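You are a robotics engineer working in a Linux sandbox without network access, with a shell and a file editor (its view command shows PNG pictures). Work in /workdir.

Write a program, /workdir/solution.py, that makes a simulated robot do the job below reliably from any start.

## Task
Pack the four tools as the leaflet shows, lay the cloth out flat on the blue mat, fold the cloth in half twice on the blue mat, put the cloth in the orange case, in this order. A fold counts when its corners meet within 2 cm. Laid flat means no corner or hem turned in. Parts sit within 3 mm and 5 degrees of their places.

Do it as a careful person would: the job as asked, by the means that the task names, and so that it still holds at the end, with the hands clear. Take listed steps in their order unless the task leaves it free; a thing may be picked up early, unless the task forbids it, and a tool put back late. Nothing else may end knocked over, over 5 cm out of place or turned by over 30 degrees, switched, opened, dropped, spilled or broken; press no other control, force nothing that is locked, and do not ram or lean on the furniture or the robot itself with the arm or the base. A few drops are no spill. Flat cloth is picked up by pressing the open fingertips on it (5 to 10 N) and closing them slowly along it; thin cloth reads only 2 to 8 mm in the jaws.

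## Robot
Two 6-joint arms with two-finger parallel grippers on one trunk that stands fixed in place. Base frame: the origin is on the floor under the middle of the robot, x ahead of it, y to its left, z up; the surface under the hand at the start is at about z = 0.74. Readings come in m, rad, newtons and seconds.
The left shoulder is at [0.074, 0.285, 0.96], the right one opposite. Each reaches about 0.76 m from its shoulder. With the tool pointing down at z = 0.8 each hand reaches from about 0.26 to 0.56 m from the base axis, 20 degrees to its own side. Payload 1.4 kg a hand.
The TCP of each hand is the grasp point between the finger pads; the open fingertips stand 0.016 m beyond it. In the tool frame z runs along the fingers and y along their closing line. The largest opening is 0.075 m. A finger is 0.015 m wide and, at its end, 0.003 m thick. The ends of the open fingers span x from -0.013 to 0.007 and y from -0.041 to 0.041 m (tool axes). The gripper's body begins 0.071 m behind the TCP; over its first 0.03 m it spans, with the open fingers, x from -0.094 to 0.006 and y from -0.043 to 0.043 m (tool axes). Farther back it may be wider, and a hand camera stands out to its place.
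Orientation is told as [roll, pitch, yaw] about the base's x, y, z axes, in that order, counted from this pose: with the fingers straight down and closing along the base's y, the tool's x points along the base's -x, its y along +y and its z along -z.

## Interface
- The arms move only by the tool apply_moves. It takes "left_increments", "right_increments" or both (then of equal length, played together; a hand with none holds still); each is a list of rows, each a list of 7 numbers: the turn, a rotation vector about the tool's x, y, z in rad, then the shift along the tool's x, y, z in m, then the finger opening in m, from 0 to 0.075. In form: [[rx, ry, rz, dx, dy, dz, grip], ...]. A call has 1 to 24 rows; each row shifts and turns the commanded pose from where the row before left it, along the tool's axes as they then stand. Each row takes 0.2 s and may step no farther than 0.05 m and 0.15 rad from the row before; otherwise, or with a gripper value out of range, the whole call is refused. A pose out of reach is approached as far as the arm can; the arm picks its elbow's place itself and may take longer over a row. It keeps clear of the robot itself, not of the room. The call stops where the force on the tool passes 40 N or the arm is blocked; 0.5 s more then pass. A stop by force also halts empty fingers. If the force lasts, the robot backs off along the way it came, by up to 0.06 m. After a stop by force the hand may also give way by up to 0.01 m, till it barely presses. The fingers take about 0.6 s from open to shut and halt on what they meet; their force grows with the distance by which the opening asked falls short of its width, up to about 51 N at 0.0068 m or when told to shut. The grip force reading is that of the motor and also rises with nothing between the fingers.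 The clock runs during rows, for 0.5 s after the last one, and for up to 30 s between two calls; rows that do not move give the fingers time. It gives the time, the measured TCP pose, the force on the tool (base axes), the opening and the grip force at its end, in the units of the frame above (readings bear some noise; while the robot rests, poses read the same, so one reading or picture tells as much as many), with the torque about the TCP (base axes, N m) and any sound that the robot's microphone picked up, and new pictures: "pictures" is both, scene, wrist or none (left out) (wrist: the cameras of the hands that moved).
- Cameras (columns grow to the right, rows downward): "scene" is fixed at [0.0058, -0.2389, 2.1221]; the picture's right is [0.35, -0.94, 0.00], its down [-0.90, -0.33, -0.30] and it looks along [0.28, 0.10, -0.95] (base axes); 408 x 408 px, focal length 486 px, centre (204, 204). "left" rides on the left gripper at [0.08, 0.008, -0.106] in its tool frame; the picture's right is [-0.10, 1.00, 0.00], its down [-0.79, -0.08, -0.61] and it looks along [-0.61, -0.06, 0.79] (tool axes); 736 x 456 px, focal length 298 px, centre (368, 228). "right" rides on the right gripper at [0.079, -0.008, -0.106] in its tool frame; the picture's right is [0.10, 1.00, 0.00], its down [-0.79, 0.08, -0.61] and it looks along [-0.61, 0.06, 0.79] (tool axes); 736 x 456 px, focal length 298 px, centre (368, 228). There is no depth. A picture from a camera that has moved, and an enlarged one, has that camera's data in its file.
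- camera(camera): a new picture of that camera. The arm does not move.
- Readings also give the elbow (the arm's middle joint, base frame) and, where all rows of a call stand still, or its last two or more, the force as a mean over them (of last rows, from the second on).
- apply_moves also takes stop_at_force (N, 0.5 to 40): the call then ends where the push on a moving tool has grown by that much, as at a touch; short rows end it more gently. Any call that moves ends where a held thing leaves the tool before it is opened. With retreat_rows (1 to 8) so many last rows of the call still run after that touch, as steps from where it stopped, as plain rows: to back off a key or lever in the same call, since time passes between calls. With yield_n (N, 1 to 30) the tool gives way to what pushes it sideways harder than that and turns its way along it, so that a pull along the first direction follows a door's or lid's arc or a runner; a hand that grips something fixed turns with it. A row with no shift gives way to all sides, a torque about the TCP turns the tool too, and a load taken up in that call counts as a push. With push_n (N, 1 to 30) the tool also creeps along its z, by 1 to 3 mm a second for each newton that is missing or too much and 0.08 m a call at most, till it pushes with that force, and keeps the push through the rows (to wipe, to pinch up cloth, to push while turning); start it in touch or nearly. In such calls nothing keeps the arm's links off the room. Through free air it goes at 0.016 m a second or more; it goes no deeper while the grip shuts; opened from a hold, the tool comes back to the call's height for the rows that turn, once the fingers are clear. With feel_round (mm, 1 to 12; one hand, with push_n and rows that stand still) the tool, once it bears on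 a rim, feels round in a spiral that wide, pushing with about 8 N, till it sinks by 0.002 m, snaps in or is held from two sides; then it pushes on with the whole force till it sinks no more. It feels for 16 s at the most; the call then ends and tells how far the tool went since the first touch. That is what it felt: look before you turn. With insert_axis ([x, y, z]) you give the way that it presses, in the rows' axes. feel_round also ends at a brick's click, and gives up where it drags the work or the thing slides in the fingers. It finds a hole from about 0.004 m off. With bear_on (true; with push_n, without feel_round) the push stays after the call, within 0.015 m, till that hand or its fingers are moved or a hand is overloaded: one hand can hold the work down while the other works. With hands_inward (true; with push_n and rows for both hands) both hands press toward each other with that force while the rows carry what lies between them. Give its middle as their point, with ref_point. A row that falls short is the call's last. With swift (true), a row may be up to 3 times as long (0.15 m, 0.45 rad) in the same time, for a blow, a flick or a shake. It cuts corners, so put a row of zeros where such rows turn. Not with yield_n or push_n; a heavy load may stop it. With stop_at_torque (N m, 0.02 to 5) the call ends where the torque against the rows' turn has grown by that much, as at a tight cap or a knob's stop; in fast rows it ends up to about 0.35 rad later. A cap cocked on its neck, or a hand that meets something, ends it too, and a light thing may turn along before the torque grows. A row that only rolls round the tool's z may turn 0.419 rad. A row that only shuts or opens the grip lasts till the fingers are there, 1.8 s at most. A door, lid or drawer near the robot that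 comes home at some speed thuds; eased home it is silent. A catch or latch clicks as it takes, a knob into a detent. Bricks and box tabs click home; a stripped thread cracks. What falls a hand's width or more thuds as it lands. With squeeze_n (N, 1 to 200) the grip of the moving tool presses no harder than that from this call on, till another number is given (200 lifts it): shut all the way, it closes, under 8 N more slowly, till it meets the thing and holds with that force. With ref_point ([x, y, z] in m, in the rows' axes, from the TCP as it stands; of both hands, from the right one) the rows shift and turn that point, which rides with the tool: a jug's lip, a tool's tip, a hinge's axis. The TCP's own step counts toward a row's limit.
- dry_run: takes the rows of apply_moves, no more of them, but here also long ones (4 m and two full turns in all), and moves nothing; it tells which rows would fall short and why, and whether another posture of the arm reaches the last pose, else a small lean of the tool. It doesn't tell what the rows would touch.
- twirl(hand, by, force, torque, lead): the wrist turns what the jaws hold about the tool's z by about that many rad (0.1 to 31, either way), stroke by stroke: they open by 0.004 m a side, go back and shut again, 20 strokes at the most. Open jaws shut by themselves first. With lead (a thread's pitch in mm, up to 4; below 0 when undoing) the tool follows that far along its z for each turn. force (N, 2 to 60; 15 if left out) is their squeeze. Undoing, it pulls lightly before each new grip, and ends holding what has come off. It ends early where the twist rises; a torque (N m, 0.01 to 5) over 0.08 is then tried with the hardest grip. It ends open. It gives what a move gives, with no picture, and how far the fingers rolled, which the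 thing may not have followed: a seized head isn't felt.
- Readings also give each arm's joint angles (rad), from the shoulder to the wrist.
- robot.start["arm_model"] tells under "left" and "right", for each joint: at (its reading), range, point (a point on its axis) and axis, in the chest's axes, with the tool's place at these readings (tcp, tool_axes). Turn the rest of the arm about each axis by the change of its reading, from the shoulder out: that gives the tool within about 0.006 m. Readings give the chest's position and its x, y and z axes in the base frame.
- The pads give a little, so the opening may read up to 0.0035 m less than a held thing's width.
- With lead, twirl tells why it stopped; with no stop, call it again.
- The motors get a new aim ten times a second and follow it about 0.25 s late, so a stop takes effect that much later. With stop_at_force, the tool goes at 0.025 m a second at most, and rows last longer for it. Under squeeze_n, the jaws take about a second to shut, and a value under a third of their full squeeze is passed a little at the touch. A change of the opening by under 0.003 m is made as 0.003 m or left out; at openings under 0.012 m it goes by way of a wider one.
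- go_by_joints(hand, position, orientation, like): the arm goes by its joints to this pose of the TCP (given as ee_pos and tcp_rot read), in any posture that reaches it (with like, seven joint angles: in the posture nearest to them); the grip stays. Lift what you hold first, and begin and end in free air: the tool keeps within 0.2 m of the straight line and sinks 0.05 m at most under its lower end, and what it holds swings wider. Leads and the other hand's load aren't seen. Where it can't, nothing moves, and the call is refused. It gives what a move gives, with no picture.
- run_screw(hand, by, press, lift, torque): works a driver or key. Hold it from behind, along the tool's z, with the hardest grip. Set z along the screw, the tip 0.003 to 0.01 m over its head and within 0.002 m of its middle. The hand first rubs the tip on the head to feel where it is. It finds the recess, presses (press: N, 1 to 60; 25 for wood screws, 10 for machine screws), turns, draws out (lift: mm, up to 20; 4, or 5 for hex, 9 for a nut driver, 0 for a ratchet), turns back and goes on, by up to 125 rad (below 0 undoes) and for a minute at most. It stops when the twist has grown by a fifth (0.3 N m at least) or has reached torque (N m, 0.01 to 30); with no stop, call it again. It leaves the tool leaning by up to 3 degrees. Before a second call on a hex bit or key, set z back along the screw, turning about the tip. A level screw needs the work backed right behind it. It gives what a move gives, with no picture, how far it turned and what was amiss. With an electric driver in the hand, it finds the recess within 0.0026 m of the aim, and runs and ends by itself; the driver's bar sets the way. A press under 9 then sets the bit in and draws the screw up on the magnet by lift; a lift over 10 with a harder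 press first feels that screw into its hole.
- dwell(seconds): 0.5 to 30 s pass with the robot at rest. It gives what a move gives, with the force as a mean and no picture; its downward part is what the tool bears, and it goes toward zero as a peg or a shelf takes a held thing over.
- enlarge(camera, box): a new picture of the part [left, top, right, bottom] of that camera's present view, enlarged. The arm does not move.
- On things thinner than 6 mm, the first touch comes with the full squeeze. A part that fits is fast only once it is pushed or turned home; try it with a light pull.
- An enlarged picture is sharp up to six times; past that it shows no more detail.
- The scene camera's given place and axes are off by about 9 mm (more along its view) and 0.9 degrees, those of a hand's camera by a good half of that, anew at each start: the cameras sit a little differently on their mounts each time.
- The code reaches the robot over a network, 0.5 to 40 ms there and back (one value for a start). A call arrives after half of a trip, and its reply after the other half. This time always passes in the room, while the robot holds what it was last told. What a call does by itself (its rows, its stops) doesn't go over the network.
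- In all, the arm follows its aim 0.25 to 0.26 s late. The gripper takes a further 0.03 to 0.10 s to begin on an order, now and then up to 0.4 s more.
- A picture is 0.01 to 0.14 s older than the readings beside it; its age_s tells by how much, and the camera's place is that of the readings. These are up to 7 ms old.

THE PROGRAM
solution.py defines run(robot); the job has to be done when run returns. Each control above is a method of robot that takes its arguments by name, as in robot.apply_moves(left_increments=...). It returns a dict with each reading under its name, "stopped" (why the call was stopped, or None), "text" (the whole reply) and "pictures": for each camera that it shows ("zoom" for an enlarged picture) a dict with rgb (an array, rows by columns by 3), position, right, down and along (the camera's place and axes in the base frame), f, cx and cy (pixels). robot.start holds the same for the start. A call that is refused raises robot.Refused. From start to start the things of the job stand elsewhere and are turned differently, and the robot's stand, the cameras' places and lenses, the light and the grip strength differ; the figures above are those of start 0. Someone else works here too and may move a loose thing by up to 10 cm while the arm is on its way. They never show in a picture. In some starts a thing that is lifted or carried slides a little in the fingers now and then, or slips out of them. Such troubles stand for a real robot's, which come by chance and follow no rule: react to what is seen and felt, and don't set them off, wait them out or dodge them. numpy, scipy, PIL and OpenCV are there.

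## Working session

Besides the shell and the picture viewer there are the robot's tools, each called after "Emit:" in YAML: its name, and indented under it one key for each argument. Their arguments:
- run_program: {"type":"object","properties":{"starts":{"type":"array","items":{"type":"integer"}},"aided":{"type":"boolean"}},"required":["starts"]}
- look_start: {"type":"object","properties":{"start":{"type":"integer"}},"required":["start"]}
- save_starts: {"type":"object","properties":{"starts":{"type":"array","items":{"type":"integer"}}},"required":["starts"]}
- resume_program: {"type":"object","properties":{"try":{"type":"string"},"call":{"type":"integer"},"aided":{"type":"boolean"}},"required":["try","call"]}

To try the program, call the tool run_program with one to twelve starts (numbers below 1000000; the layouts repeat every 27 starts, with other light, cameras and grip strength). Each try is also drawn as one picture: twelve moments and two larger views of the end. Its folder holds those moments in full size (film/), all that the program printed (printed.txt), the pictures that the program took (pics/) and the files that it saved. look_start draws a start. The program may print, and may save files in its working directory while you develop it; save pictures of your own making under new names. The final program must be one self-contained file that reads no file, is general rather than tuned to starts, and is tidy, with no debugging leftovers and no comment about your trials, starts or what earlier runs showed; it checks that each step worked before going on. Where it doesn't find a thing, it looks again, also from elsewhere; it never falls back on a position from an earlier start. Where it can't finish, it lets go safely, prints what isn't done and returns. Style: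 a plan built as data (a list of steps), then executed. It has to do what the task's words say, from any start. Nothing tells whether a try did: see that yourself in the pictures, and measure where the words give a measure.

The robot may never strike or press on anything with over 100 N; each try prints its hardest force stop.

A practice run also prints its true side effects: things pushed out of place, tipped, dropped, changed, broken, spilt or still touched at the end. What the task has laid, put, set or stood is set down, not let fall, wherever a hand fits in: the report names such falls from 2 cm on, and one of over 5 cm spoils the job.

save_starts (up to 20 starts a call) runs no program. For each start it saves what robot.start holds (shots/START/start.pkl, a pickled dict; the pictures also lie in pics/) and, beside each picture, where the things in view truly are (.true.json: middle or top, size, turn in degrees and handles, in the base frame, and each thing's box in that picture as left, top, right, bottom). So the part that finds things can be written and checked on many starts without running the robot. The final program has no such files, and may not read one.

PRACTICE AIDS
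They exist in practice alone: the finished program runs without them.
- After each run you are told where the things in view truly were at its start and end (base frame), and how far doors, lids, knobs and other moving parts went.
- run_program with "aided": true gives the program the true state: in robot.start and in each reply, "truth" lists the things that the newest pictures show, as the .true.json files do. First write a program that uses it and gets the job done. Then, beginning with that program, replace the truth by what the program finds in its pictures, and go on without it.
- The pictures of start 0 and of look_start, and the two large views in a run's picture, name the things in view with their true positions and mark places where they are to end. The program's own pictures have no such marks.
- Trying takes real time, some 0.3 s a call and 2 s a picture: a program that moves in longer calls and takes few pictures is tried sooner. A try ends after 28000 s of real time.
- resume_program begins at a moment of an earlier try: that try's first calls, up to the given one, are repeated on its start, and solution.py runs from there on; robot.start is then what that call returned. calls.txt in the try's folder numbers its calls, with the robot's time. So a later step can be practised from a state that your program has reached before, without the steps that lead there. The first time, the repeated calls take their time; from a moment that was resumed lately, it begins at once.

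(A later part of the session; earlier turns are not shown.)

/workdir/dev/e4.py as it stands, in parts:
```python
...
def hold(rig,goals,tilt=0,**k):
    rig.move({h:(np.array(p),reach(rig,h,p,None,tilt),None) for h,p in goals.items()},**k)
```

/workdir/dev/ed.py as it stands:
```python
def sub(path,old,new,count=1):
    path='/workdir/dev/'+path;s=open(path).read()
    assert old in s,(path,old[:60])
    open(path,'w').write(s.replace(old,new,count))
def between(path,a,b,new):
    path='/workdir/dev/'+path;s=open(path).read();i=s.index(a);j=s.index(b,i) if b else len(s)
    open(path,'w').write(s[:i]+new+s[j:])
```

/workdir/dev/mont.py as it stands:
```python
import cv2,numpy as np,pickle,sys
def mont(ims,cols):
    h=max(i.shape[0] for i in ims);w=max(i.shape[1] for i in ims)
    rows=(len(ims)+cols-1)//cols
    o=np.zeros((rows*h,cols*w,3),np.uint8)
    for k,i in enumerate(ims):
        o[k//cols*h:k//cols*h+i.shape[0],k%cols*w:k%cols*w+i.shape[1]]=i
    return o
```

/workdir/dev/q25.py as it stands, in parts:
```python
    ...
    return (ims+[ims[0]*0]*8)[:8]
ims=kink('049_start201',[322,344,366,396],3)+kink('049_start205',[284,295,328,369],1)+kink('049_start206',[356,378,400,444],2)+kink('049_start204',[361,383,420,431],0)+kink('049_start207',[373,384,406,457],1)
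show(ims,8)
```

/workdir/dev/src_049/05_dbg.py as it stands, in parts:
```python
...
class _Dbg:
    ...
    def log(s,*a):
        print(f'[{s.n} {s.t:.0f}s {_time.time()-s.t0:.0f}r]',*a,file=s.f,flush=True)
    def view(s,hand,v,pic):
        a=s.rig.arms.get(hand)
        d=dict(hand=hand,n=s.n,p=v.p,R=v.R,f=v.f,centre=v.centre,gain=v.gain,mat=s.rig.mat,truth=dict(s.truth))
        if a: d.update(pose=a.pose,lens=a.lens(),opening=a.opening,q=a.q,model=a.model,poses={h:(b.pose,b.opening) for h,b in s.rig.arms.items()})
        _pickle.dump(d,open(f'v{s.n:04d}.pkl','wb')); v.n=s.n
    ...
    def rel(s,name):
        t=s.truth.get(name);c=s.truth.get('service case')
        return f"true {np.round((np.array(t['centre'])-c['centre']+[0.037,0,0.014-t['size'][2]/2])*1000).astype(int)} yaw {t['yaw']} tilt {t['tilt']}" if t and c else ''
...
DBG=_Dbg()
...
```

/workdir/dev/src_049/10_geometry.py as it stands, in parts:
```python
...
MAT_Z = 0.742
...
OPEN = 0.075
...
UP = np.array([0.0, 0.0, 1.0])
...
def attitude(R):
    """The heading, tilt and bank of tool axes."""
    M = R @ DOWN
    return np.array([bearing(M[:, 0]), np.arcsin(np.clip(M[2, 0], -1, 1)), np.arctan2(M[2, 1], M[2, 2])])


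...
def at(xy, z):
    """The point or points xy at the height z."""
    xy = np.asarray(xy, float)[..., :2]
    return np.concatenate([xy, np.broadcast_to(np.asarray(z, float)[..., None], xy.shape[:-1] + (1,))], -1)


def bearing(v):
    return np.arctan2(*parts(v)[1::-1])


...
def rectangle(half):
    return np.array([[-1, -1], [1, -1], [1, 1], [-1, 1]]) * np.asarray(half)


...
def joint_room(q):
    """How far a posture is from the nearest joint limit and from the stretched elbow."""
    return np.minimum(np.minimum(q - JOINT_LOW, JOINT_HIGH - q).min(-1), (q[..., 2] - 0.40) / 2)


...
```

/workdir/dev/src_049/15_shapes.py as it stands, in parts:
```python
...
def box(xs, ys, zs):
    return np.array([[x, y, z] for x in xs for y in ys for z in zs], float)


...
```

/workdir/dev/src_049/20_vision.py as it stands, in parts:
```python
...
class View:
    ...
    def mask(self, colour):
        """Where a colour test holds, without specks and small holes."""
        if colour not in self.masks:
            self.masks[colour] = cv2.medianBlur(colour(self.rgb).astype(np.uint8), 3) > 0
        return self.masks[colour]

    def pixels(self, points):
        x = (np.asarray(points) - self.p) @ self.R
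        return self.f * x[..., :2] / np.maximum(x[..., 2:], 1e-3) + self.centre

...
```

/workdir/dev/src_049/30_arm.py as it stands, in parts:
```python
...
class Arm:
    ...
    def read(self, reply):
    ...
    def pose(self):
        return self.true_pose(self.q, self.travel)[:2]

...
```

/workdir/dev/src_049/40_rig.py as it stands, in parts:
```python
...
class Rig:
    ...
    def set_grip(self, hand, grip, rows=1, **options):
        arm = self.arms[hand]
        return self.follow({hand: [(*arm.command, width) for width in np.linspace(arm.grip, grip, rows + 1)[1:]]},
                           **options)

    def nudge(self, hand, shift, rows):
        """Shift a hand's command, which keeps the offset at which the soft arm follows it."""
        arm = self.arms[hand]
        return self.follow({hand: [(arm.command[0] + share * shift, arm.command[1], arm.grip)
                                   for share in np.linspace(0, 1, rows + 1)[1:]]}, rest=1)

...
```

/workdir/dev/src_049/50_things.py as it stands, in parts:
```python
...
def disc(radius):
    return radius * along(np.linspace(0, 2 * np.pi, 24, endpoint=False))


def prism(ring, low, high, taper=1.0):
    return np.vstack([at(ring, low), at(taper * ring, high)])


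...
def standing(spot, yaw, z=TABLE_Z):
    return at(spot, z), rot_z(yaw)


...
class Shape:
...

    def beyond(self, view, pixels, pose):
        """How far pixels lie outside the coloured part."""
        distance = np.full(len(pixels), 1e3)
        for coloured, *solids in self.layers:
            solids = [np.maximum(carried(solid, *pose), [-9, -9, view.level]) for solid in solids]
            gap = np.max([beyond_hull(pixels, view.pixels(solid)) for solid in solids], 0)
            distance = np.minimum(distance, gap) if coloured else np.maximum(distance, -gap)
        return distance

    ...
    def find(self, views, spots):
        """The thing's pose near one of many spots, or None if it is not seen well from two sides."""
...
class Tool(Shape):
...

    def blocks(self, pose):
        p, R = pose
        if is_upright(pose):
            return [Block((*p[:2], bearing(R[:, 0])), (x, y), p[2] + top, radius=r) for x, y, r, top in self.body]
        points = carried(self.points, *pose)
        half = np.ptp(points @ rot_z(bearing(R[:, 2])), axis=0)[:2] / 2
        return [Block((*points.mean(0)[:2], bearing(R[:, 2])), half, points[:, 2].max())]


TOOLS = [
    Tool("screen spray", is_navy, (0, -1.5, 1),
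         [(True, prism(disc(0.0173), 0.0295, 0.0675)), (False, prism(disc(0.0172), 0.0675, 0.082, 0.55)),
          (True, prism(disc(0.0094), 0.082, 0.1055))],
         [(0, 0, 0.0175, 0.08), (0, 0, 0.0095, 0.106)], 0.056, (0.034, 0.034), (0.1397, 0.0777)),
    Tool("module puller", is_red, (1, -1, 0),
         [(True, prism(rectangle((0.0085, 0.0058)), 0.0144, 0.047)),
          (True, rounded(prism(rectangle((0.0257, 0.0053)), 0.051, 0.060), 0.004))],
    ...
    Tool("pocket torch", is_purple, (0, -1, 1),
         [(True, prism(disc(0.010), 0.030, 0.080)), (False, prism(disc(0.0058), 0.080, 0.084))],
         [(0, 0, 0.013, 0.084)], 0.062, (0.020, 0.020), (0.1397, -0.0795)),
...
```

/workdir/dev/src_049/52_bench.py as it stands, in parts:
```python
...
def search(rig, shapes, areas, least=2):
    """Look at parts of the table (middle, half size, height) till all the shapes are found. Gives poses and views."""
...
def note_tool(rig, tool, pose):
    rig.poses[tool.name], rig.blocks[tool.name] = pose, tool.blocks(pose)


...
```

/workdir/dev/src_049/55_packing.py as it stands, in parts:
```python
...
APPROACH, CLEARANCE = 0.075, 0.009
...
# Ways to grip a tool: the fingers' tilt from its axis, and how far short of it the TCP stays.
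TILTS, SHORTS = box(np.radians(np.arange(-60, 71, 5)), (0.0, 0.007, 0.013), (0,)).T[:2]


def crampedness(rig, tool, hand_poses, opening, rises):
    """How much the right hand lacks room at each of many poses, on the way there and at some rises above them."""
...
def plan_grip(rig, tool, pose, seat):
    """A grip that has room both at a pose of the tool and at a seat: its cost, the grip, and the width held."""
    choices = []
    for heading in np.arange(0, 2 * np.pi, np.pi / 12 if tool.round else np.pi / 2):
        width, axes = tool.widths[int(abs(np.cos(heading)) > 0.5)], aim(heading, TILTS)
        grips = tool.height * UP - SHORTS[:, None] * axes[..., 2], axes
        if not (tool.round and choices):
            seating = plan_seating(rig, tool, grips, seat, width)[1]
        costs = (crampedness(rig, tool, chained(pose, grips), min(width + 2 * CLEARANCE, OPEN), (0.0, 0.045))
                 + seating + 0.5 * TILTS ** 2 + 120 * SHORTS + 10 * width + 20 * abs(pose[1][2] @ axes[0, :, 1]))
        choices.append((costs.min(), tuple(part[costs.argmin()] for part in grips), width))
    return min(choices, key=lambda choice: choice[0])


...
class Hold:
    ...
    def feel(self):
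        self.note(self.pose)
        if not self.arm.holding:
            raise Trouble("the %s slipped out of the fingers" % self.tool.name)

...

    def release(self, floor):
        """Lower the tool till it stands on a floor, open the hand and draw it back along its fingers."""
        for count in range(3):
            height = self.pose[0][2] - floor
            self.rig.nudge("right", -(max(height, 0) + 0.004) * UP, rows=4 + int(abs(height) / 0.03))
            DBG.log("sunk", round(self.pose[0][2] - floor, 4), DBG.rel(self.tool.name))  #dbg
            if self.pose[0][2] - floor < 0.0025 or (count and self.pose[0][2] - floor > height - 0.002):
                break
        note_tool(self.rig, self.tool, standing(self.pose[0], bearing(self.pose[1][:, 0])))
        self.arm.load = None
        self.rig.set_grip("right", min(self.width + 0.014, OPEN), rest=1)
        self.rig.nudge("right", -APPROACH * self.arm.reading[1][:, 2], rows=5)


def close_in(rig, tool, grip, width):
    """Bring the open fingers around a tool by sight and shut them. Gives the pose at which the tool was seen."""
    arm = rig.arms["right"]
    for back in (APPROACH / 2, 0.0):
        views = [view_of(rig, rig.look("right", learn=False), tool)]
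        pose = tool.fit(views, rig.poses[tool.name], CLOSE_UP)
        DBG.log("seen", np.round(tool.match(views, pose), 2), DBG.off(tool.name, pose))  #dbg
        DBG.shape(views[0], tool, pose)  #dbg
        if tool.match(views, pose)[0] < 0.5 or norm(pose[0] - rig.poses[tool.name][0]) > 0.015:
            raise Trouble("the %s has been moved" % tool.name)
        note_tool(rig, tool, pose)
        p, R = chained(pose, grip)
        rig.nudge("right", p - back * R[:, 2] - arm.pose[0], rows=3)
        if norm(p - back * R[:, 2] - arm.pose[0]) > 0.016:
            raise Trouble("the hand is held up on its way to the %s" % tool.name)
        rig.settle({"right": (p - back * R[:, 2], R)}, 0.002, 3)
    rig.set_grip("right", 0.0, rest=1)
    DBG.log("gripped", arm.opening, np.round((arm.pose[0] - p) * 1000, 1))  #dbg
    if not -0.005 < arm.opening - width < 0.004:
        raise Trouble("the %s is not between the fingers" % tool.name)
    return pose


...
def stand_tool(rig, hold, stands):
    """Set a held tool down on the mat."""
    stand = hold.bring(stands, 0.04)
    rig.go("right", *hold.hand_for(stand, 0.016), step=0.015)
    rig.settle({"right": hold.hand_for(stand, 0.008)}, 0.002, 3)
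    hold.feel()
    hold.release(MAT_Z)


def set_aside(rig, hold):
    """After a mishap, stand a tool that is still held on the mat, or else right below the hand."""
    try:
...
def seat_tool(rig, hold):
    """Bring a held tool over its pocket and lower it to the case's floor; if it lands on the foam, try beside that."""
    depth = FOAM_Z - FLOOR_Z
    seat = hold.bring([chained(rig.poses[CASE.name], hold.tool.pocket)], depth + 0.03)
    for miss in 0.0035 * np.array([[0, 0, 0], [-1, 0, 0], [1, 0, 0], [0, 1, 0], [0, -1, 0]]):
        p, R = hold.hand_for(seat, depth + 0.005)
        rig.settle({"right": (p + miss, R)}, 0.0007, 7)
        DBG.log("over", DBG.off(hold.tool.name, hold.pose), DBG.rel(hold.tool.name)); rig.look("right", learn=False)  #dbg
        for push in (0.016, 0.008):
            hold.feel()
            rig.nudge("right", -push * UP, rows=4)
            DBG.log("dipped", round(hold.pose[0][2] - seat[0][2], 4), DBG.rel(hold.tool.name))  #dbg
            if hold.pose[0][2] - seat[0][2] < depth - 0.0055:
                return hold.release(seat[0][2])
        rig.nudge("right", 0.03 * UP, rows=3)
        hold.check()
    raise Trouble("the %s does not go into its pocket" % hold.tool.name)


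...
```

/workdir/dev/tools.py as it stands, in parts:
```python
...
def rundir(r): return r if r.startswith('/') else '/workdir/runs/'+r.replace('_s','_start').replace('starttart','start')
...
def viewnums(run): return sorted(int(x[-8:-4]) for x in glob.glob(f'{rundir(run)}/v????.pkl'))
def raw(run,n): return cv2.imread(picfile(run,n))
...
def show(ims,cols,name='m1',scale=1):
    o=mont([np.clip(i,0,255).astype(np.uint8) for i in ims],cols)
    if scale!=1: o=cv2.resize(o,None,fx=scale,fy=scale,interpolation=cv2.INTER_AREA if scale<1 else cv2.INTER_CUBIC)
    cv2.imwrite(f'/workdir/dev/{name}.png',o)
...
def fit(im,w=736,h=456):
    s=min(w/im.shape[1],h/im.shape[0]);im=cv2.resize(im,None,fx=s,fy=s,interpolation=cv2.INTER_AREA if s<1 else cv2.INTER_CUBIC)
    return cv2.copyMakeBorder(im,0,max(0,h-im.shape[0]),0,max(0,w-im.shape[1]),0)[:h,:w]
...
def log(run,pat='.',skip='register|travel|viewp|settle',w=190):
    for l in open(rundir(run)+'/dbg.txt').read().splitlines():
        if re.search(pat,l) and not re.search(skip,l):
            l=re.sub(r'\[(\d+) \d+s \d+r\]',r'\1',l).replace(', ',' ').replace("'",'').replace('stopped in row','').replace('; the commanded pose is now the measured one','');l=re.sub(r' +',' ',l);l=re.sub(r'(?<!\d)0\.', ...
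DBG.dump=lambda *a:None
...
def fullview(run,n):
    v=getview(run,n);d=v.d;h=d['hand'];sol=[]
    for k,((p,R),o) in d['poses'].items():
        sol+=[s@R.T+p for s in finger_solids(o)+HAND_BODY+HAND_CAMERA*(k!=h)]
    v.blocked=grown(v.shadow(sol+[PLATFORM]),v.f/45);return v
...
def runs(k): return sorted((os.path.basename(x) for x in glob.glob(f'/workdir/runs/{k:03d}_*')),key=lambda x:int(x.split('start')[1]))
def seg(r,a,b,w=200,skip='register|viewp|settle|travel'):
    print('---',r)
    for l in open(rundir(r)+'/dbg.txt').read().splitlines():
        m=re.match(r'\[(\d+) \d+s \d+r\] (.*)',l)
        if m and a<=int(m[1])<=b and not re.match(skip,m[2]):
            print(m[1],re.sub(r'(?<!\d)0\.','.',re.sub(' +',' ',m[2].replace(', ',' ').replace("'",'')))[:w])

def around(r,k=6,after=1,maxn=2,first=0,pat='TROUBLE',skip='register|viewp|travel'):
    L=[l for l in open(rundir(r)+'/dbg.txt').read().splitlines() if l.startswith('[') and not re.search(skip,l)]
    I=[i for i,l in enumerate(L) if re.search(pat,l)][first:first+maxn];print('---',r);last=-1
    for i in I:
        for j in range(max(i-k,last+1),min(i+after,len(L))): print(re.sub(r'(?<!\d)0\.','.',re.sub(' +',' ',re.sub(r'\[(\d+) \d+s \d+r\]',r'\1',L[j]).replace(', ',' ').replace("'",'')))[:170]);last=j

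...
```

View /workdir/dev/m1.png

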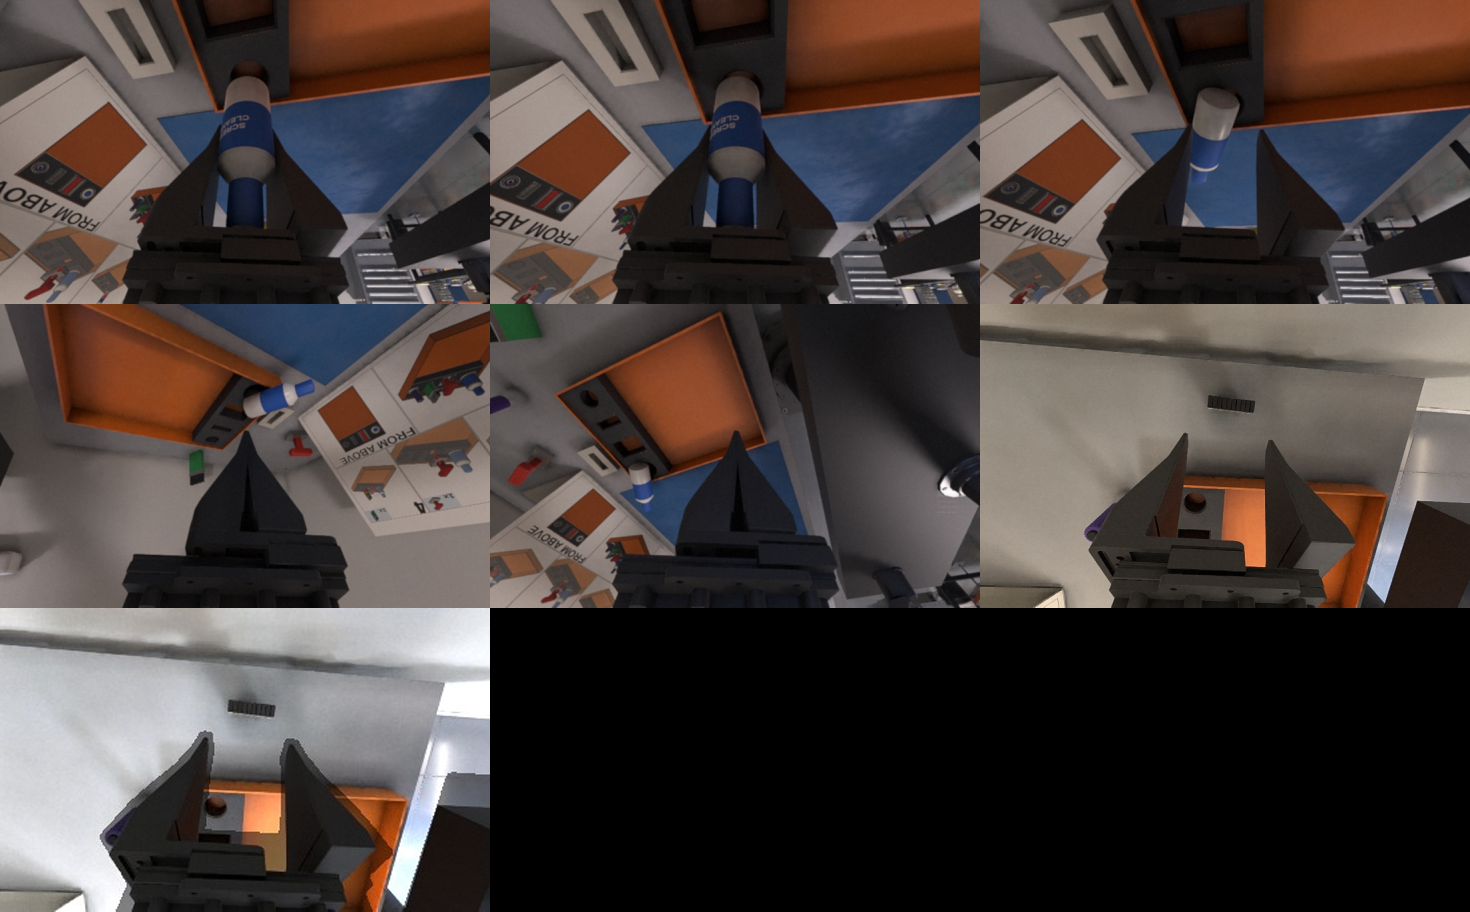

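```bash
cd /workdir/dev; python - <<'E'
from tools import *
L=[l for l in open(rundir('049_start209')+'/dbg.txt').read().splitlines() if l.startswith('[') and not re.search('register|viewp|travel|settle|refit|find service|find dust',l)]
i=[k for k,l in enumerate(L) if 'TROUBLE' in l][0]
for l in L[i-7:i+42]: print(re.sub(r'(?<!\d)0\.','.',re.sub(' +',' ',re.sub(r'\[(\d+) (\d+s) (\d+r)\]',r'\1',l).replace(', ',' ').replace("'",'').replace('array','')))[:135])
print(L[-1][:100])
E
```

```text
66 packed [.81] [ .8 .5 -.9] [-.1 .3 . ] true [139 78 0] yaw -68.0 tilt 0
66 grip module puller 1.08 [-24. 20.] .018 False .0
68 seen [.99] off [ .6 -.6 1.4] .0
72 seen [.98] off [-.3 .2 2.9] .1
75 gripped .0197 [1.1 .2 .2]
77 held .95 .95 .0 .0197 off [. .6 4.6] .1 true [253 -93 26] yaw -114.0 tilt 2
78 !! STOP stopped in row 5 (right hand): the held thing left the tool; the commanded pose is now the measured one
80 TROUBLE the module puller slipped out of the fingers [seat_tool:1583 bring:1500 check:1481 feel:1477]
80 TROUBLE the module puller slipped out of the fingers [move_tool:1626 set_aside:1576 feel:1477]
85 packed [.] [. . .] [. . .] true [316 -31 -22] yaw -8.0 tilt 97
85 packed [.] [. . .] [. . .] true [316 -31 -22] yaw -8.0 tilt 97
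96 find module puller (([.56 .56 .53 .3 .2 ]) -.0 off [47.3 -4.4 .5] 7.1)
96 find pocket torch (([.21 .11 .09 .06 . ]) .0 off [10.8 9.6 1.3] .0)
98 find module puller (([.6 .58 .56 .53 .3 .21]) -.0 off [48.1 -6.8 -1.2] .6)
98 find pocket torch (([.16 .09 .08 .07 .05 . ]) -.0 off [12.7 6.3 .5] .0)
100 find module puller (([.57 .56 .53 .51 .41 .31 .22]) -.0 off [ .1 -2.1 -1.4] 3.4)
100 find pocket torch (([.64 .32 .08 .06 .06 .04 . ]) .0 off [.5 1.8 .7] .0)
102 find module puller (([.57 .56 .53 .51 .41 .31 .22 . ]) -.0 off [ .1 -2. -1.4] 3.3)
102 find pocket torch (([.64 .32 .08 .06 .06 .04 . . ]) .0 off [.5 1.8 .8] .0)
104 find module puller (([.57 .56 .53 .51 .41 .31 .22 . . ]) -.0 off [ .1 -2. -1.4] 3.3)
104 find pocket torch (([.64 .32 .08 .06 .06 .04 . . . ]) .0 off [.5 1.8 .8] .0)
104 TROUBLE not to be seen: module puller pocket torch [find_tools:1371 search:1339]
110 packed [.] [. . .] [. . .] true [316 -31 -22] yaw -8.0 tilt 97
110 packed [.] [. . .] [. . .] true [316 -31 -22] yaw -8.0 tilt 97
121 find module puller (([.58 .54 .53 .26 .21]) -.0 off [47.4 -4.4 -.1] 6.3)
121 find pocket torch (([.19 .11 .09 .06 . ]) -.0 off [12.4 9.5 .7] .0)
123 find module puller (([.6 .58 .55 .54 .27 .22]) -.0 off [48.3 -6.8 -1.7] .1)
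123 find pocket torch (([.18 .1 .09 .07 .06 . ]) -.0 off [12.2 8.5 .5] .0)
125 find module puller (([.57 .54 .53 .52 .4 .26 .22]) -.0 off [-.3 -1.5 -1.2] 3.3)
125 find pocket torch (([.61 .31 .09 .08 .05 .04 . ]) .0 off [-.4 3.2 2.1] .0)
127 find module puller (([.57 .54 .53 .52 .4 .26 .22 . ]) -.0 off [-.3 -1.5 -1.2] 3.3)
127 find pocket torch (([.61 .31 .09 .08 .05 .04 . . ]) .0 off [-.4 3.2 2.1] .0)
129 find module puller (([.57 .54 .53 .52 .4 .26 .22 . . ]) -.0 off [-.3 -1.5 -1.2] 3.3)
129 find pocket torch (([.6 .31 .09 .08 .05 .04 . . . ]) .0 off [-.5 3.3 2.2] .0)
129 TROUBLE not to be seen: module puller pocket torch [find_tools:1371 search:1339]
135 packed [.] [. . .] [. . .] true [316 -31 -22] yaw -8.0 tilt 97
135 packed [.] [. . .] [. . .] true [316 -31 -22] yaw -8.0 tilt 97
146 find module puller (([.56 .53 .51 .28 .23]) -.0 off [ .5 -1.9 -1.8] 2.0)
146 find pocket torch (([.14 .09 .08 .03 . ]) -.0 off [14.1 3.6 .5] -.0)
148 find module puller (([.59 .57 .54 .52 .27 .21]) -.0 off [48.2 -6.1 -.4] 2.9)
148 find pocket torch (([.13 .11 .08 .07 .03 . ]) .0 off [28.1 27.7 1.7] .0)
150 find module puller (([.56 .55 .53 .51 .41 .27 .23]) -.0 off [ .1 -2. -1.5] 2.7)
150 find pocket torch (([.63 .32 .07 .07 .04 .04 . ]) .0 off [.3 1.7 1. ] .0)
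152 find module puller (([.56 .55 .53 .51 .41 .27 .23 . ]) -.0 off [ .1 -2. -1.5] 2.7)
152 find pocket torch (([.63 .32 .07 .07 .04 .04 . . ]) .0 off [.3 1.7 1. ] .0)
154 find module puller (([.56 .55 .53 .51 .41 .27 .23 . . ]) -.0 off [ .1 -2. -1.5] 2.7)
154 find pocket torch (([.63 .32 .07 .07 .04 .04 . . . ]) .0 off [.2 1.7 1. ] .0)
154 TROUBLE not to be seen: module puller pocket torch [find_tools:1371 search:1339]
160 packed [.] [. . .] [. . .] true [316 -31 -22] yaw -8.0 tilt 97
[330 1610s 3113r] cloth failed [[336, 414, 744], [384, 359, 741], [448, 252, 741], [462, 471, 741]] 
```

```bash
cd /workdir/dev; python - <<'E'
from tools import *
r='049_start209'
ns=[n for n in viewnums(r) if 76<n<101];print(ns)
show([fit(raw(r,n)*1.3,490,304) for n in ns[:1]+ns[-8:]],3)
E
cat src/15_shapes.py | head -5; grep -n "def is_" -A4 src/20_vision.py | head -70
```

```text
[77, 83, 85, 88, 90, 92, 94, 96, 98, 100]
# ------------------------------------------------------------------ shapes

def box(xs, ys, zs):
    return np.array([[x, y, z] for x in xs for y in ys for z in zs], float)

85:def is_mat(rgb):
86-    r, g, b = np.moveaxis(rgb, -1, 0)
87-    return (contrast(b, r) > 0.22) & (contrast(g, r) > 0.09) & (b > 40)
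88-
89-
90:def is_table(rgb):
91-    return (rgb.min(-1) > 52) & (np.ptp(rgb, axis=-1) < 0.29 * rgb.max(-1))
92-
93-
94:def is_cloth(rgb):
95-    r, g, b = np.moveaxis(rgb, -1, 0)
96-    return (contrast(g, b) > 0.2) & (g > 0.72 * r) & (g < 1.15 * r)
97-
98-
99:def is_yellowish(rgb):
100-    r, g, b = np.moveaxis(rgb, -1, 0)
101-    return (g > 1.5 * b) & (g > 0.6 * r)
102-
103-
104:def is_orange(rgb):
105-    r, g, b = np.moveaxis(rgb, -1, 0)
106-    return (contrast(r, b) > 0.25) & (g < 0.7 * r) & (g - b > 0.19 * (r - b))
107-
108-
109:def is_navy(rgb):
110-    r, g, b = np.moveaxis(rgb, -1, 0)
111-    return (g < 0.59 * b - 1) & (contrast(g, r) > 0.08)
112-
113-
114:def is_red(rgb):
115-    r, g, b = np.moveaxis(rgb, -1, 0)
116-    return (contrast(r, g) > 0.3) & (g - b < 0.17 * (r - b))
117-
118-
119:def is_green(rgb):
120-    r, g, b = np.moveaxis(rgb, -1, 0)
121-    return (contrast(g, r) > 0.16) & (contrast(g, b) > 0.1)
122-
123-
124:def is_purple(rgb):
125-    r, g, b = np.moveaxis(rgb, -1, 0)
126-    return (contrast(b, g) > 0.18) & (contrast(r, g) > 0.04) & (b > r)
127-
128-
```

View /workdir/dev/m1.png

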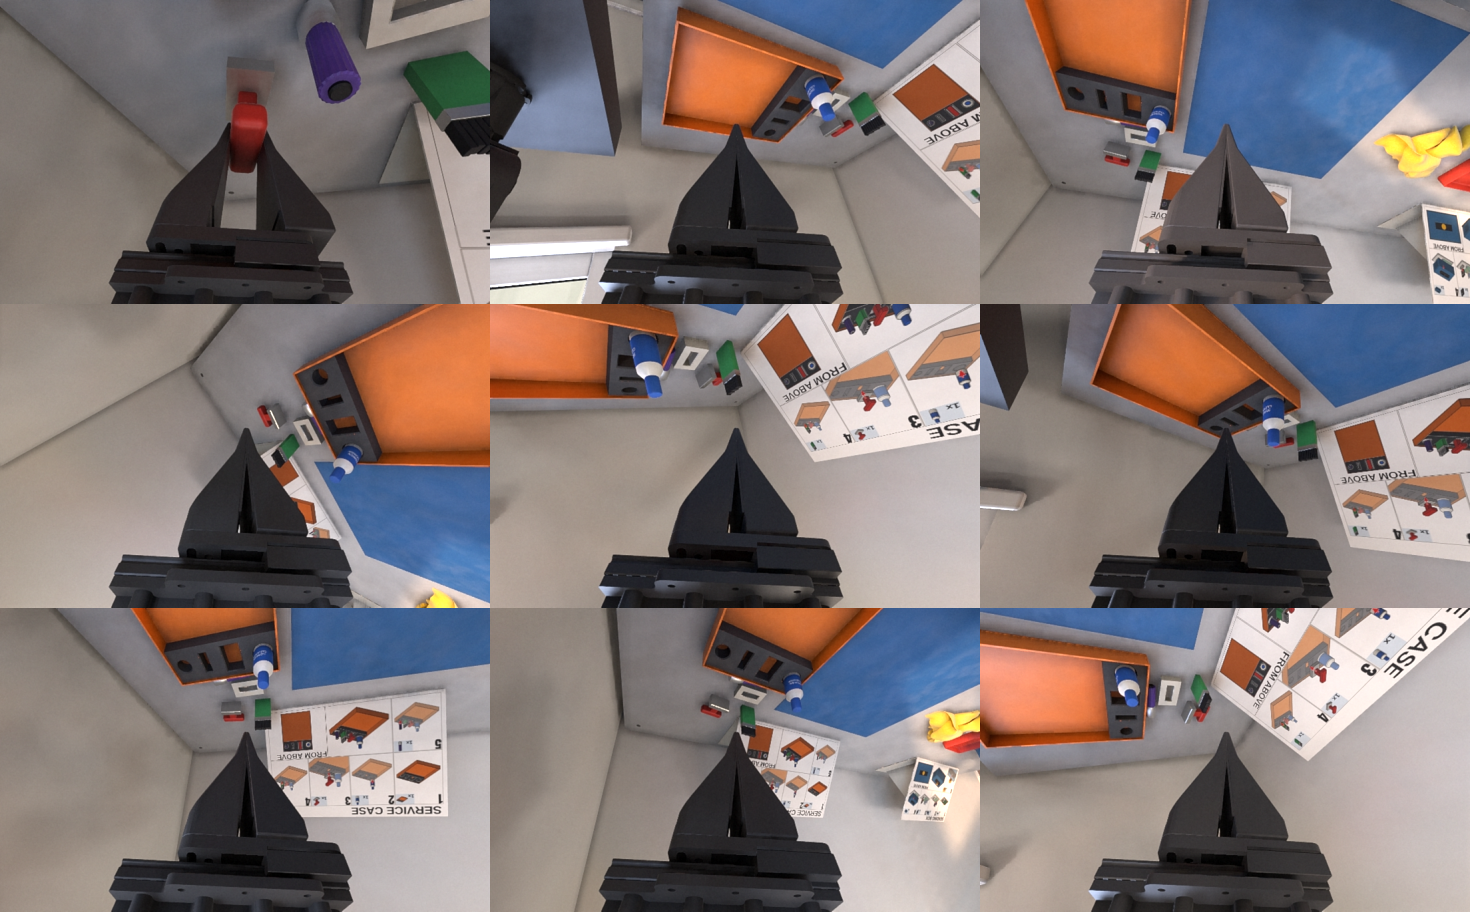

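```bash
cd /workdir/dev; python - <<'E'
from tools import *
n=0
for k in range(30,50):
    R=runs(k);c=0
    for r in R:
        try: L=open(rundir(r)+'/dbg.txt').read().splitlines()
        except: continue
        if not any('gripped' in l for l in L): continue
        c+=1
        for i,l in enumerate(L):
            m=re.search(r'TROUBLE the (\w+ \w+) slipped out.*(check|feel):',l)
            if m and 'set_aside' not in l and 'cloth' not in l:
                nxt=[x for x in L[i:] if '] packed' in x]
                held=[x for x in L[:i] if '] held' in x or '] gripped' in x][-1]
                print(r,m[1],re.findall(r'(\w+):\d+',l)[:2],held.split('] ')[1][:7],'->',nxt[0].split('true')[1] if nxt else None,'| end',[x.split('true')[1] for x in nxt if float(re.search(r'packed \[([\d.]+)',x)[1])>0.6][:1], 'TROUBLES',sum('TROUBLE' in x for x in L[i:] if 'cloth' not in x))
    if c: print(k,c)
E
```

```text
45 3
46 12
47 12
049_start209 module puller ['seat_tool', 'bring'] held 0. ->  [316 -31 -22] yaw -8.0 tilt 97 | end [] TROUBLES 15
049_start211 pocket torch ['check', 'feel'] gripped ->  [319  29  -4] yaw 103.0 tilt 0 | end [' [140 -79   0] yaw 109.0 tilt 0'] TROUBLES 3
49 12
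```

```bash
cd /workdir/dev; python - <<'E'
from tools import *
for k in (45,46,47,49):
    for r in runs(k):
        L=open(rundir(r)+'/dbg.txt').read().splitlines()
        T=[re.sub(r'\[(\d+) \d+s \d+r\] TROUBLE',r'\1',l).split('[')[0].replace('the ','') for l in L if 'TROUBLE' in l and not re.search('cloth|fold|layer|crease',l)]
        S=[l.split()[6] for l in L if '] held' in l and float(l.split()[6])>0.003]
        if T or S: print(r,len(T),T[:4],S)
around('049_start206',k=4,after=3,maxn=1,skip='register|viewp|travel|settle')
around('049_start204',k=16,after=1,maxn=1,skip='register|viewp|travel|settle')
E
```

```text
045_start1 0 [] ['0.3', '0.3', '0.4', '0.3', '0.1']
045_start9 1 ['98 screen spray does not go into its pocket '] ['0.2', '0.1', '0.1', '0.1']
045_start24 1 ['106 screen spray does not go into its pocket '] ['0.1']
045_start25 1 ['18 there is no room to grip screen spray '] []
046_start110 1 ['56 screen spray sits badly in fingers '] ['2.1', '7.1', '0.5', '7.8']
046_start111 2 ['152 module puller does not go into its pocket ', '190 case has been moved '] ['0.2', '1.8', '0.7', '0.8', '0.3', '0.4', '0.2', '0.1', '0.1', '0.3', '0.1', '0.4', '0.2', '1.5', '0.1', '3.5']
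046_start114 6 ['71 there is no room to grip module puller ', '84 there is no room to grip module puller ', '97 there is no room to grip module puller ', '110 there is no room to grip module puller '] ['0.7']
046_start117 10 ['128 screen spray does not go into its pocket ', '259 module puller does not go into its pocket ', '296 case has been moved ', '330 case has been moved '] ['0.1', '0.2', '0.1', '0.1', '0.1', '0.3', '0.2', '0.1', '0.9', '3.', '0.4', '0.2', '0.2', '0.2', '0.1', '0.1', '0.1', '0.2', '0.1', '0.1', '0.1', '2.2', '0.1', '2.3', '0.3', '0.6', '0.2', '0.4', '0.5', '1.9', '0.4', '0.1']
046_start120 2 ['79 module puller sits badly in fingers ', '246 pocket torch does not go into its pocket '] ['0.2', '0.6', '0.6', '0.1', '0.2', '0.3', '0.9', '0.5', '0.2', '0.2', '0.4', '0.1', '1.5', '0.3', '1.7', '0.1', '0.2', '0.1', '0.1', '0.2', '0.1', '0.6', '0.7', '1.3', '0.1', '0.1']
046_start121 1 ['56 case has been moved '] ['0.3', '1.1', '0.1', '0.4', '0.2', '0.1', '0.5', '0.2', '0.2', '0.3', '0.4', '0.2', '0.4', '0.2', '0.9', '0.1']
046_start123 3 ['81 module puller slipped out of fingers ', '100 module puller has been moved ', '115 module puller has been moved '] ['0.1', '0.3', '0.3']
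046_start125 1 ['64 screen spray sits badly in fingers '] ['0.2', '0.2', '0.1', '4.8', '0.1', '8.2']
046_start127 5 ['132 dusting brush has been moved ', '147 dusting brush has been moved ', '162 dusting brush has been moved ', '177 dusting brush has been moved '] ['0.2', '0.4', '0.1', '0.1', '0.3', '0.4', '0.4', '1.1']
046_start129 6 ['72 there is no room to grip module puller ', '85 there is no room to grip module puller ', '98 there is no room to grip module puller ', '111 there is no room to grip module puller '] ['0.2', '1.']
046_start130 1 ['155 case has been moved '] ['1.3', '0.1', '0.4', '0.2', '0.2', '0.1', '1.8', '0.8', '0.1', '0.2', '0.8', '0.2', '1.2', '0.8', '0.3', '0.1']
046_start133 1 ['60 case has been moved '] ['0.4', '0.6', '2.', '1.1', '0.8']
047_start110 1 ["75 a pose is out of right arm's reach "] []
047_start111 0 [] ['0.006']
047_start120 6 ['55 module puller is not between fingers ', '71 there is no room to grip module puller ', '87 there is no room to grip module puller ', '103 there is no room to grip module puller '] []
047_start121 6 ["47 a pose is out of right arm's reach ", '71 not to be seen: module puller ', '95 not to be seen: module puller ', '119 not to be seen: module puller '] []
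047_start123 0 [] ['0.006', '0.004', '0.008', '0.008']
047_start130 0 [] ['0.004']
049_start200 13 ['93 not to be seen: screen spray ', '117 not to be seen: screen spray ', '141 there is no room to grip screen spray ', '159 there is no room to grip screen spray '] []
049_start201 0 [] ['0.004']
049_start203 14 ['98 dusting brush has been moved ', '119 dusting brush has been moved ', '139 dusting brush has been moved ', '160 dusting brush has been moved '] []
049_start204 2 ['110 screen spray does not go into its pocket ', '117 screen spray does not go into its pocket '] ['0.02']
049_start206 1 ['70 module puller has been moved '] []
049_start209 15 ['80 module puller slipped out of fingers ', '80 module puller slipped out of fingers ', '104 not to be seen: module puller, pocket torch ', '129 not to be seen: module puller, pocket torch '] []
049_start210 0 [] ['0.004']
049_start211 2 ['138 pocket torch slipped out of fingers ', '138 pocket torch slipped out of fingers '] ['0.004']
--- 049_start206
63 sunk -.0009 true [140 78 0] yaw -108.0 tilt 1
66 packed [.8] [ .5 1.1 -.6] [-.1 -.3 . ] true [141 77 0] yaw -107.0 tilt 0
66 grip module puller 12.4 [-76. 65.] .018 True .013
68 seen [.] off [ 1.9 -2.9 -. ] 2.5
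70 TROUBLE the module puller has been moved [move_tool:1618 take_tool:1547 close_in:1526]
72 !! STOP stopped in row 13 (right hand): the arm was blocked; the commanded pose is now the measured one
77 find service case (array([.99 .86]) 1.0 off [-.4 -.7 1.1] -.0)
--- 049_start204
69 over off [-.5 -.2 .1] -.0 true [138 77 34] yaw 101.0 tilt 5
71 dipped .0236 true [141 77 25] yaw 101.0 tilt 6
72 dipped .0232 true [141 77 25] yaw 101.0 tilt 6
74 held .86 .91 .002 .0326 off [-.6 -.2 .4] -.0 true [138 77 37] yaw 101.0 tilt 5
81 over off [-.3 -1.1 -.3] -.0 true [145 77 34] yaw 100.0 tilt 5
83 dipped .0247 true [148 77 26] yaw 100.0 tilt 6
84 dipped .0243 true [148 77 26] yaw 100.0 tilt 6
86 held .85 .91 .002 .0326 off [ .2 -.5 .7] -.0 true [146 76 37] yaw 100.0 tilt 5
93 over off [-.7 -.4 -.5] -.0 true [140 81 33] yaw 100.0 tilt 5
95 dipped .0241 true [143 82 26] yaw 100.0 tilt 5
96 dipped .0237 true [143 82 26] yaw 100.0 tilt 5
98 held .85 .91 .002 .0326 off [-1.1 -.5 .4] -.0 true [139 81 35] yaw 100.0 tilt 4
105 over off [-.7 -. .4] -.0 true [140 73 34] yaw 100.0 tilt 5
107 dipped .0247 true [141 73 26] yaw 100.0 tilt 5
108 dipped .0243 true [141 73 26] yaw 100.0 tilt 5
110 held .86 .91 .002 .0326 off [-.8 -.4 .4] -.0 true [138 73 34] yaw 100.0 tilt 4
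110 TROUBLE the screen spray does not go into its pocket [seat_tool:1596]
```

```bash
cd /workdir/dev; python - <<'E'
from tools import *
r='049_start206'
ims=[raw(r,68)]+[cv2.imread(f) for f in glob.glob(rundir(r)+'/d0068*')]
show([fit(i*1.2,490,304) for i in ims],2)
seg(r,72,110,w=130,skip='register|viewp|travel|settle|find|refit|packed')
E
grep -n "def behind" -A12 src/20_vision.py
```

```text
--- 049_start206
72 !! STOP stopped in row 13 (right hand): the arm was blocked; the commanded pose is now the measured one
88 grip pocket torch 6.09 [-86. 40.] .02 True .0
90 seen [.97] off [ 1.7 -4.9 -.2] .0
94 seen [.97] off [ 1.6 -5.7 -.6] .0
98 gripped .0186 [ .4 -1. -.7]
100 held .94 .94 .0 .0186 off [ 2.3 -5.6 -.3] .0 true [ 248 -209 36] yaw 21.0 tilt 2
102 held .91 .91 .0 .0186 off [ 2.2 2.4 -1.5] .0 true [ 67 239 36] yaw 154.0 tilt 1
106 sunk -.0018 true [ 68 244 -2] yaw 155.0 tilt 1
108 grip module puller 6.23 [12. 40.] .06 True .0
110 seen [1.] off [ 1.2 -1.7 1.6] 1.1
17:    def behind(self, solids, level=0.0):
18-        """The same view for a thing that some solids hide, as something does whatever of it lies below a level."""
19-        view = copy.copy(self)
20-        view.blocked, view.level = self.blocked | grown(self.shadow(solids), 2), level
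21-        return view
22-
23-    def mask(self, colour):
24-        """Where a colour test holds, without specks and small holes."""
25-        if colour not in self.masks:
26-            self.masks[colour] = cv2.medianBlur(colour(self.rgb).astype(np.uint8), 3) > 0
27-        return self.masks[colour]
28-
29-    def pixels(self, points):
```

View /workdir/dev/m1.png

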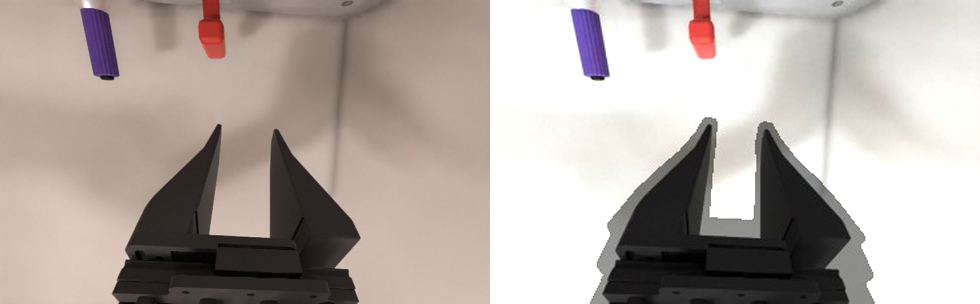

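```bash
cd /workdir/dev; python - <<'E'
from tools import *
r='049_start206'
seg(r,66,73,w=150,skip='register|viewp')
v=fullview(r,68);d=v.d;t=d['truth']['module puller'];print(t['centre'],d['pose'][0],np.degrees(attitude(d['pose'][1])),d['mat'],d['truth']['blue mat']['top'],np.degrees(d['q']),joint_room(d['q']))
print(v.pixels(np.array(t['centre'])+at(d['mat'][:2]-d['truth']['blue mat']['top'][:2],0.024)),v.rgb[60,318],v.mask(is_red).sum())
E
sed -n 66,73p /workdir/runs/049_start206/calls.txt | cut -c1-200; cat /workdir/runs/049_start206/printed.txt | head -20
```

```text
--- 049_start206
66 packed [.8] [ .5 1.1 -.6] [-.1 -.3 . ] true [141 77 0] yaw -107.0 tilt 0
66 grip module puller 12.4 [-76. 65.] .018 True .013
66 travel [right] .35 .004 .019
68 seen [.] off [ 1.9 -2.9 -. ] 2.5
70 TROUBLE the module puller has been moved [move_tool:1618 take_tool:1547 close_in:1526]
71 travel [right] .0 .004 .019
72 !! STOP stopped in row 13 (right hand): the arm was blocked; the commanded pose is now the measured one
73 travel [right] .0 .026 .047
[0.637, -0.461, 0.772] [ 0.64  -0.377  0.825] [-73.281  64.509  -2.771] [0.377 0.065 0.014] [0.36, 0.06, 0.742] [  4.371  79.629  24.562  64.465 153.74   68.179] 0.01434613240124133
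[359.853 152.318] [154.548  61.359  56.744] 2473
66 88.6 s camera
67 98.4 s apply_moves
68 98.4 s camera
69 99.4 s apply_moves
70 100.2 s apply_moves
71 101.1 s apply_moves
72 104.8 s apply_moves
73 105.6 s go_by_joints
T the module puller has been moved
EXC _Time('time') [89, 2551, 2286, 2568]
```

```bash
cd /workdir/dev; python - <<'E'
from ed import *
p='src/50_things.py'
sub(p,'''        for coloured, *solids in self.layers:
            solids = [np.maximum''','''        for coloured, *solids in self.back_to_front(view, pose):
            solids = [np.maximum''')
sub(p,'''    def beyond(self, view, pixels, pose):''','''    def back_to_front(self, view, pose):
        return self.layers

    def beyond(self, view, pixels, pose):''')
sub(p,'''    def blocks(self, pose):
        p, R = pose
        if is_upright''','''    def back_to_front(self, view, pose):
        return sorted(self.layers, key=lambda layer: -abs(layer[1][:, 2].mean() - (view.p - pose[0]) @ pose[1][:, 2]))

    def blocks(self, pose):
        p, R = pose
        if is_upright''')
sub(p,'''         [(True, prism(disc(0.0173), 0.0295, 0.0675)), (False, prism(disc(0.0172), 0.0675, 0.082, 0.55)),
          (True, prism(disc(0.0094), 0.082, 0.1055))],''','''         [(False, prism(disc(0.0172), 0.0, 0.0295)), (True, prism(disc(0.0173), 0.0295, 0.0675)),
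          (False, prism(disc(0.0172), 0.0675, 0.082, 0.55)), (True, prism(disc(0.0094), 0.082, 0.1055))],''')
sub(p,'''         [(True, prism(rectangle((0.0085, 0.0058)), 0.0144, 0.047)),''','''         [(False, prism(rectangle((0.025, 0.016)), 0.0, 0.0144)), (True, prism(rectangle((0.0085, 0.0058)), 0.0144, 0.047)),''')
sub(p,'''         [(True, prism(disc(0.010), 0.030, 0.080)), (False, prism(disc(0.0058), 0.080, 0.084))],''','''         [(False, prism(disc(0.013), 0.0, 0.030, 0.8)), (True, prism(disc(0.010), 0.030, 0.080)),
          (False, prism(disc(0.0058), 0.080, 0.084))],''')
E
python build.py --lib; cat > t20.py <<'E'
from tools import *
import time
r='049_start209'
V=[fullview(r,n) for n in (88,90,92,94,96,98,100)]
m=V[0].d['mat'];DBG.truth=V[-1].d['truth']
class R: mat=m
DBG.rig=R;DBG.log=print
spots=m[:2]+[0.2,-0.36]+box(*[np.arange(-.2,.2,.005)]*2,(0,))[:,:2]
for k in (3,5,7):
  for t in (TOOLS[1],TOOLS[3]):
    t0=time.time();t.find(V[:k],spots);print(round(time.time()-t0,1))
E
python t20.py
```

```text
find module puller (array([0.77, 0.74, 0.31]), -0.1, 'off [ 2.4 -0.3 -1.6] -1.1')
8.7
find pocket torch (array([0.17, 0.1 , 0.06]), -0.0, 'off [ -7.4 -17.9   0.7] 0.0')
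4.2
find module puller (array([0.8 , 0.8 , 0.8 , 0.68, 0.3 ]), -0.1, 'off [ 2.4 -0.5 -0.8] -0.7')
14.8
find pocket torch (array([0.27, 0.06, 0.05, 0.05, 0.  ]), 0.0, 'off [-0.   5.7  1.1] -0.0')
7.0
find module puller (array([0.81, 0.81, 0.8 , 0.8 , 0.68, 0.5 , 0.31]), -0.1, 'off [ 1.8 -0.1 -0.4] -0.5')
20.7
find pocket torch (array([0.65, 0.32, 0.08, 0.06, 0.06, 0.04, 0.  ]), -0.0, 'off [0.6 1.8 0.7] 0.0')
9.9
```

```bash
cd /workdir/dev; python - <<'E'
from ed import *
p='src/55_packing.py'
between(p,'    def release(self, floor):','def close_in','''    def lower(self, floor):
        """Lower the tool till it stands on something. Gives how far above a floor that is."""
        for count in range(3):
            height = self.pose[0][2] - floor
            self.rig.nudge("right", -(max(height, 0) + 0.004) * UP, rows=4 + int(abs(height) / 0.03))
            DBG.log("sunk", round(self.pose[0][2] - floor, 4), DBG.rel(self.tool.name))  #dbg
            if self.pose[0][2] - floor < 0.0025 or self.pose[0][2] - floor > height - 0.003:
                break
        return self.pose[0][2] - floor

    def release(self):
        """Open the hand and draw it back along its fingers."""
        note_tool(self.rig, self.tool, standing(self.pose[0], bearing(self.pose[1][:, 0])))
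        self.arm.load = None
        self.rig.set_grip("right", min(self.width + 0.014, OPEN), rest=1)
        self.rig.nudge("right", -APPROACH * self.arm.reading[1][:, 2], rows=5)


''')
sub(p,'''    hold.feel()
    hold.release(MAT_Z)


def set_aside''','''    hold.feel()
    hold.lower(MAT_Z)
    hold.release()


def set_aside''')
sub(p,'''        hold.feel()
        hold.release(MAT_Z)
''','''        hold.feel()
        hold.lower(MAT_Z)
        hold.release()
''')
sub(p,'''            if hold.pose[0][2] - seat[0][2] < depth - 0.0055:
                return hold.release(seat[0][2])
        rig.nudge("right", 0.03 * UP, rows=3)
''','''            if hold.pose[0][2] - seat[0][2] < depth - 0.0055:
                if hold.lower(seat[0][2]) < depth / 2:
                    return hold.release()
                break
        rig.nudge("right", (hold.arm.reading[0] - hold.arm.command[0] + 0.016)[2] * UP, rows=3)
''')
sub(p,'''                 + seating + 0.5 * TILTS ** 2 + 120 * SHORTS''','''                 + seating + sight + 0.5 * TILTS ** 2 + 120 * SHORTS''')
sub(p,'''    choices = []
    for heading in np.arange(0, 2 * np.pi, np.pi / 12 if tool.round else np.pi / 2):''','''    choices, sight = [], 0.0 if tool.layers[-1][0] else 3 * np.exp(-((TILTS - OVERHEAD) / 0.16) ** 2)
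    for heading in np.arange(0, 2 * np.pi, np.pi / 12 if tool.round else np.pi / 2):''')
sub(p,'''TILTS, SHORTS = box(np.radians(np.arange(-60, 71, 5)), (0.0, 0.007, 0.013), (0,)).T[:2]
''','''TILTS, SHORTS = box(np.radians(np.arange(-60, 71, 5)), (0.0, 0.007, 0.013), (0,)).T[:2]
# At this tilt the camera of the approaching hand sees only a tool's top.
OVERHEAD = -0.44
''')
E
grep -n "sunk\|def lower" src/55_packing.py; sed -n 1,30p t7.py | cut -c1-200
```

```text
124:    def lower(self, floor):
129:            DBG.log("sunk", round(self.pose[0][2] - floor, 4), DBG.rel(self.tool.name))  #dbg
from tools import *
import mock
def bench(n):
    m=mock.Mock(n);rig=Rig(m);T=m.T;rig.mat=np.r_[T['blue mat']['top'][:2],0];l=T['case leaflet'];fence(rig);del rig.blocks['unseen']
    rig.blocks[LEAFLET.name]=[Block((*l['centre'][:2],np.radians(l['yaw']+90)),LEAFLET_HALF,LEAFLET_TOP,radius=0.006,lean=LEAFLET_LEAN)]
    note_case(rig,standing(np.array(T['service case']['centre'][:2])-[0.037,0],0));rig.park('left')
    for t in TOOLS:
        if t.name in T: note_tool(rig,t,standing(T[t.name]['centre'][:2],np.radians(T[t.name]['yaw']+90*(t.name!='dusting brush'))))
    return rig
def margins(rig,t,pose,g,w,back=True):
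    p,R=chained(pose,g);a=rig.arms['right'];q=a.joints_for(np.array([p-b*R[:,2] for b in (0.075,0.0375,0)]+[p+0.045*UP]),R)
    return round(rig.gaps({'right':q},min(w+0.018,OPEN),[t.name]).min()*1000),round(joint_room(q).min(),2)
if __name__=='__main__':
  import time;os.chdir('/tmp/mock')
  for n in range(27):
    rig=bench(n);o=[];t0=time.time()
    for t in TOOLS:
        if t.name not in rig.poses: continue
        seat=chained(rig.poses[CASE.name],t.pocket)
        for u in TOOLS: rig.poses.setdefault(u.name,standing((5,5),0))
        for k in range(4):
            try: u,g,w,st=next_move(rig,t)
            except Trouble: o.append(t.name+' NONE');break
            m=margins(rig,u,rig.poses[u.name],g,w)
            if m[0]<13 or m[1]<0.11 or st: o.append(f"{u.name[-5:]} {np.round(np.degrees(attitude(rig.poses[u.name][1]@g[1])[:2])).astype(int).tolist()}{'X' if w>u.widths[1] else ''}{' S' if st else '
            if st is None: break
            note_tool(rig,u,st)
        note_tool(rig,t,seat)
    print(n,*o,round(time.time()-t0),sep=' | ')
```

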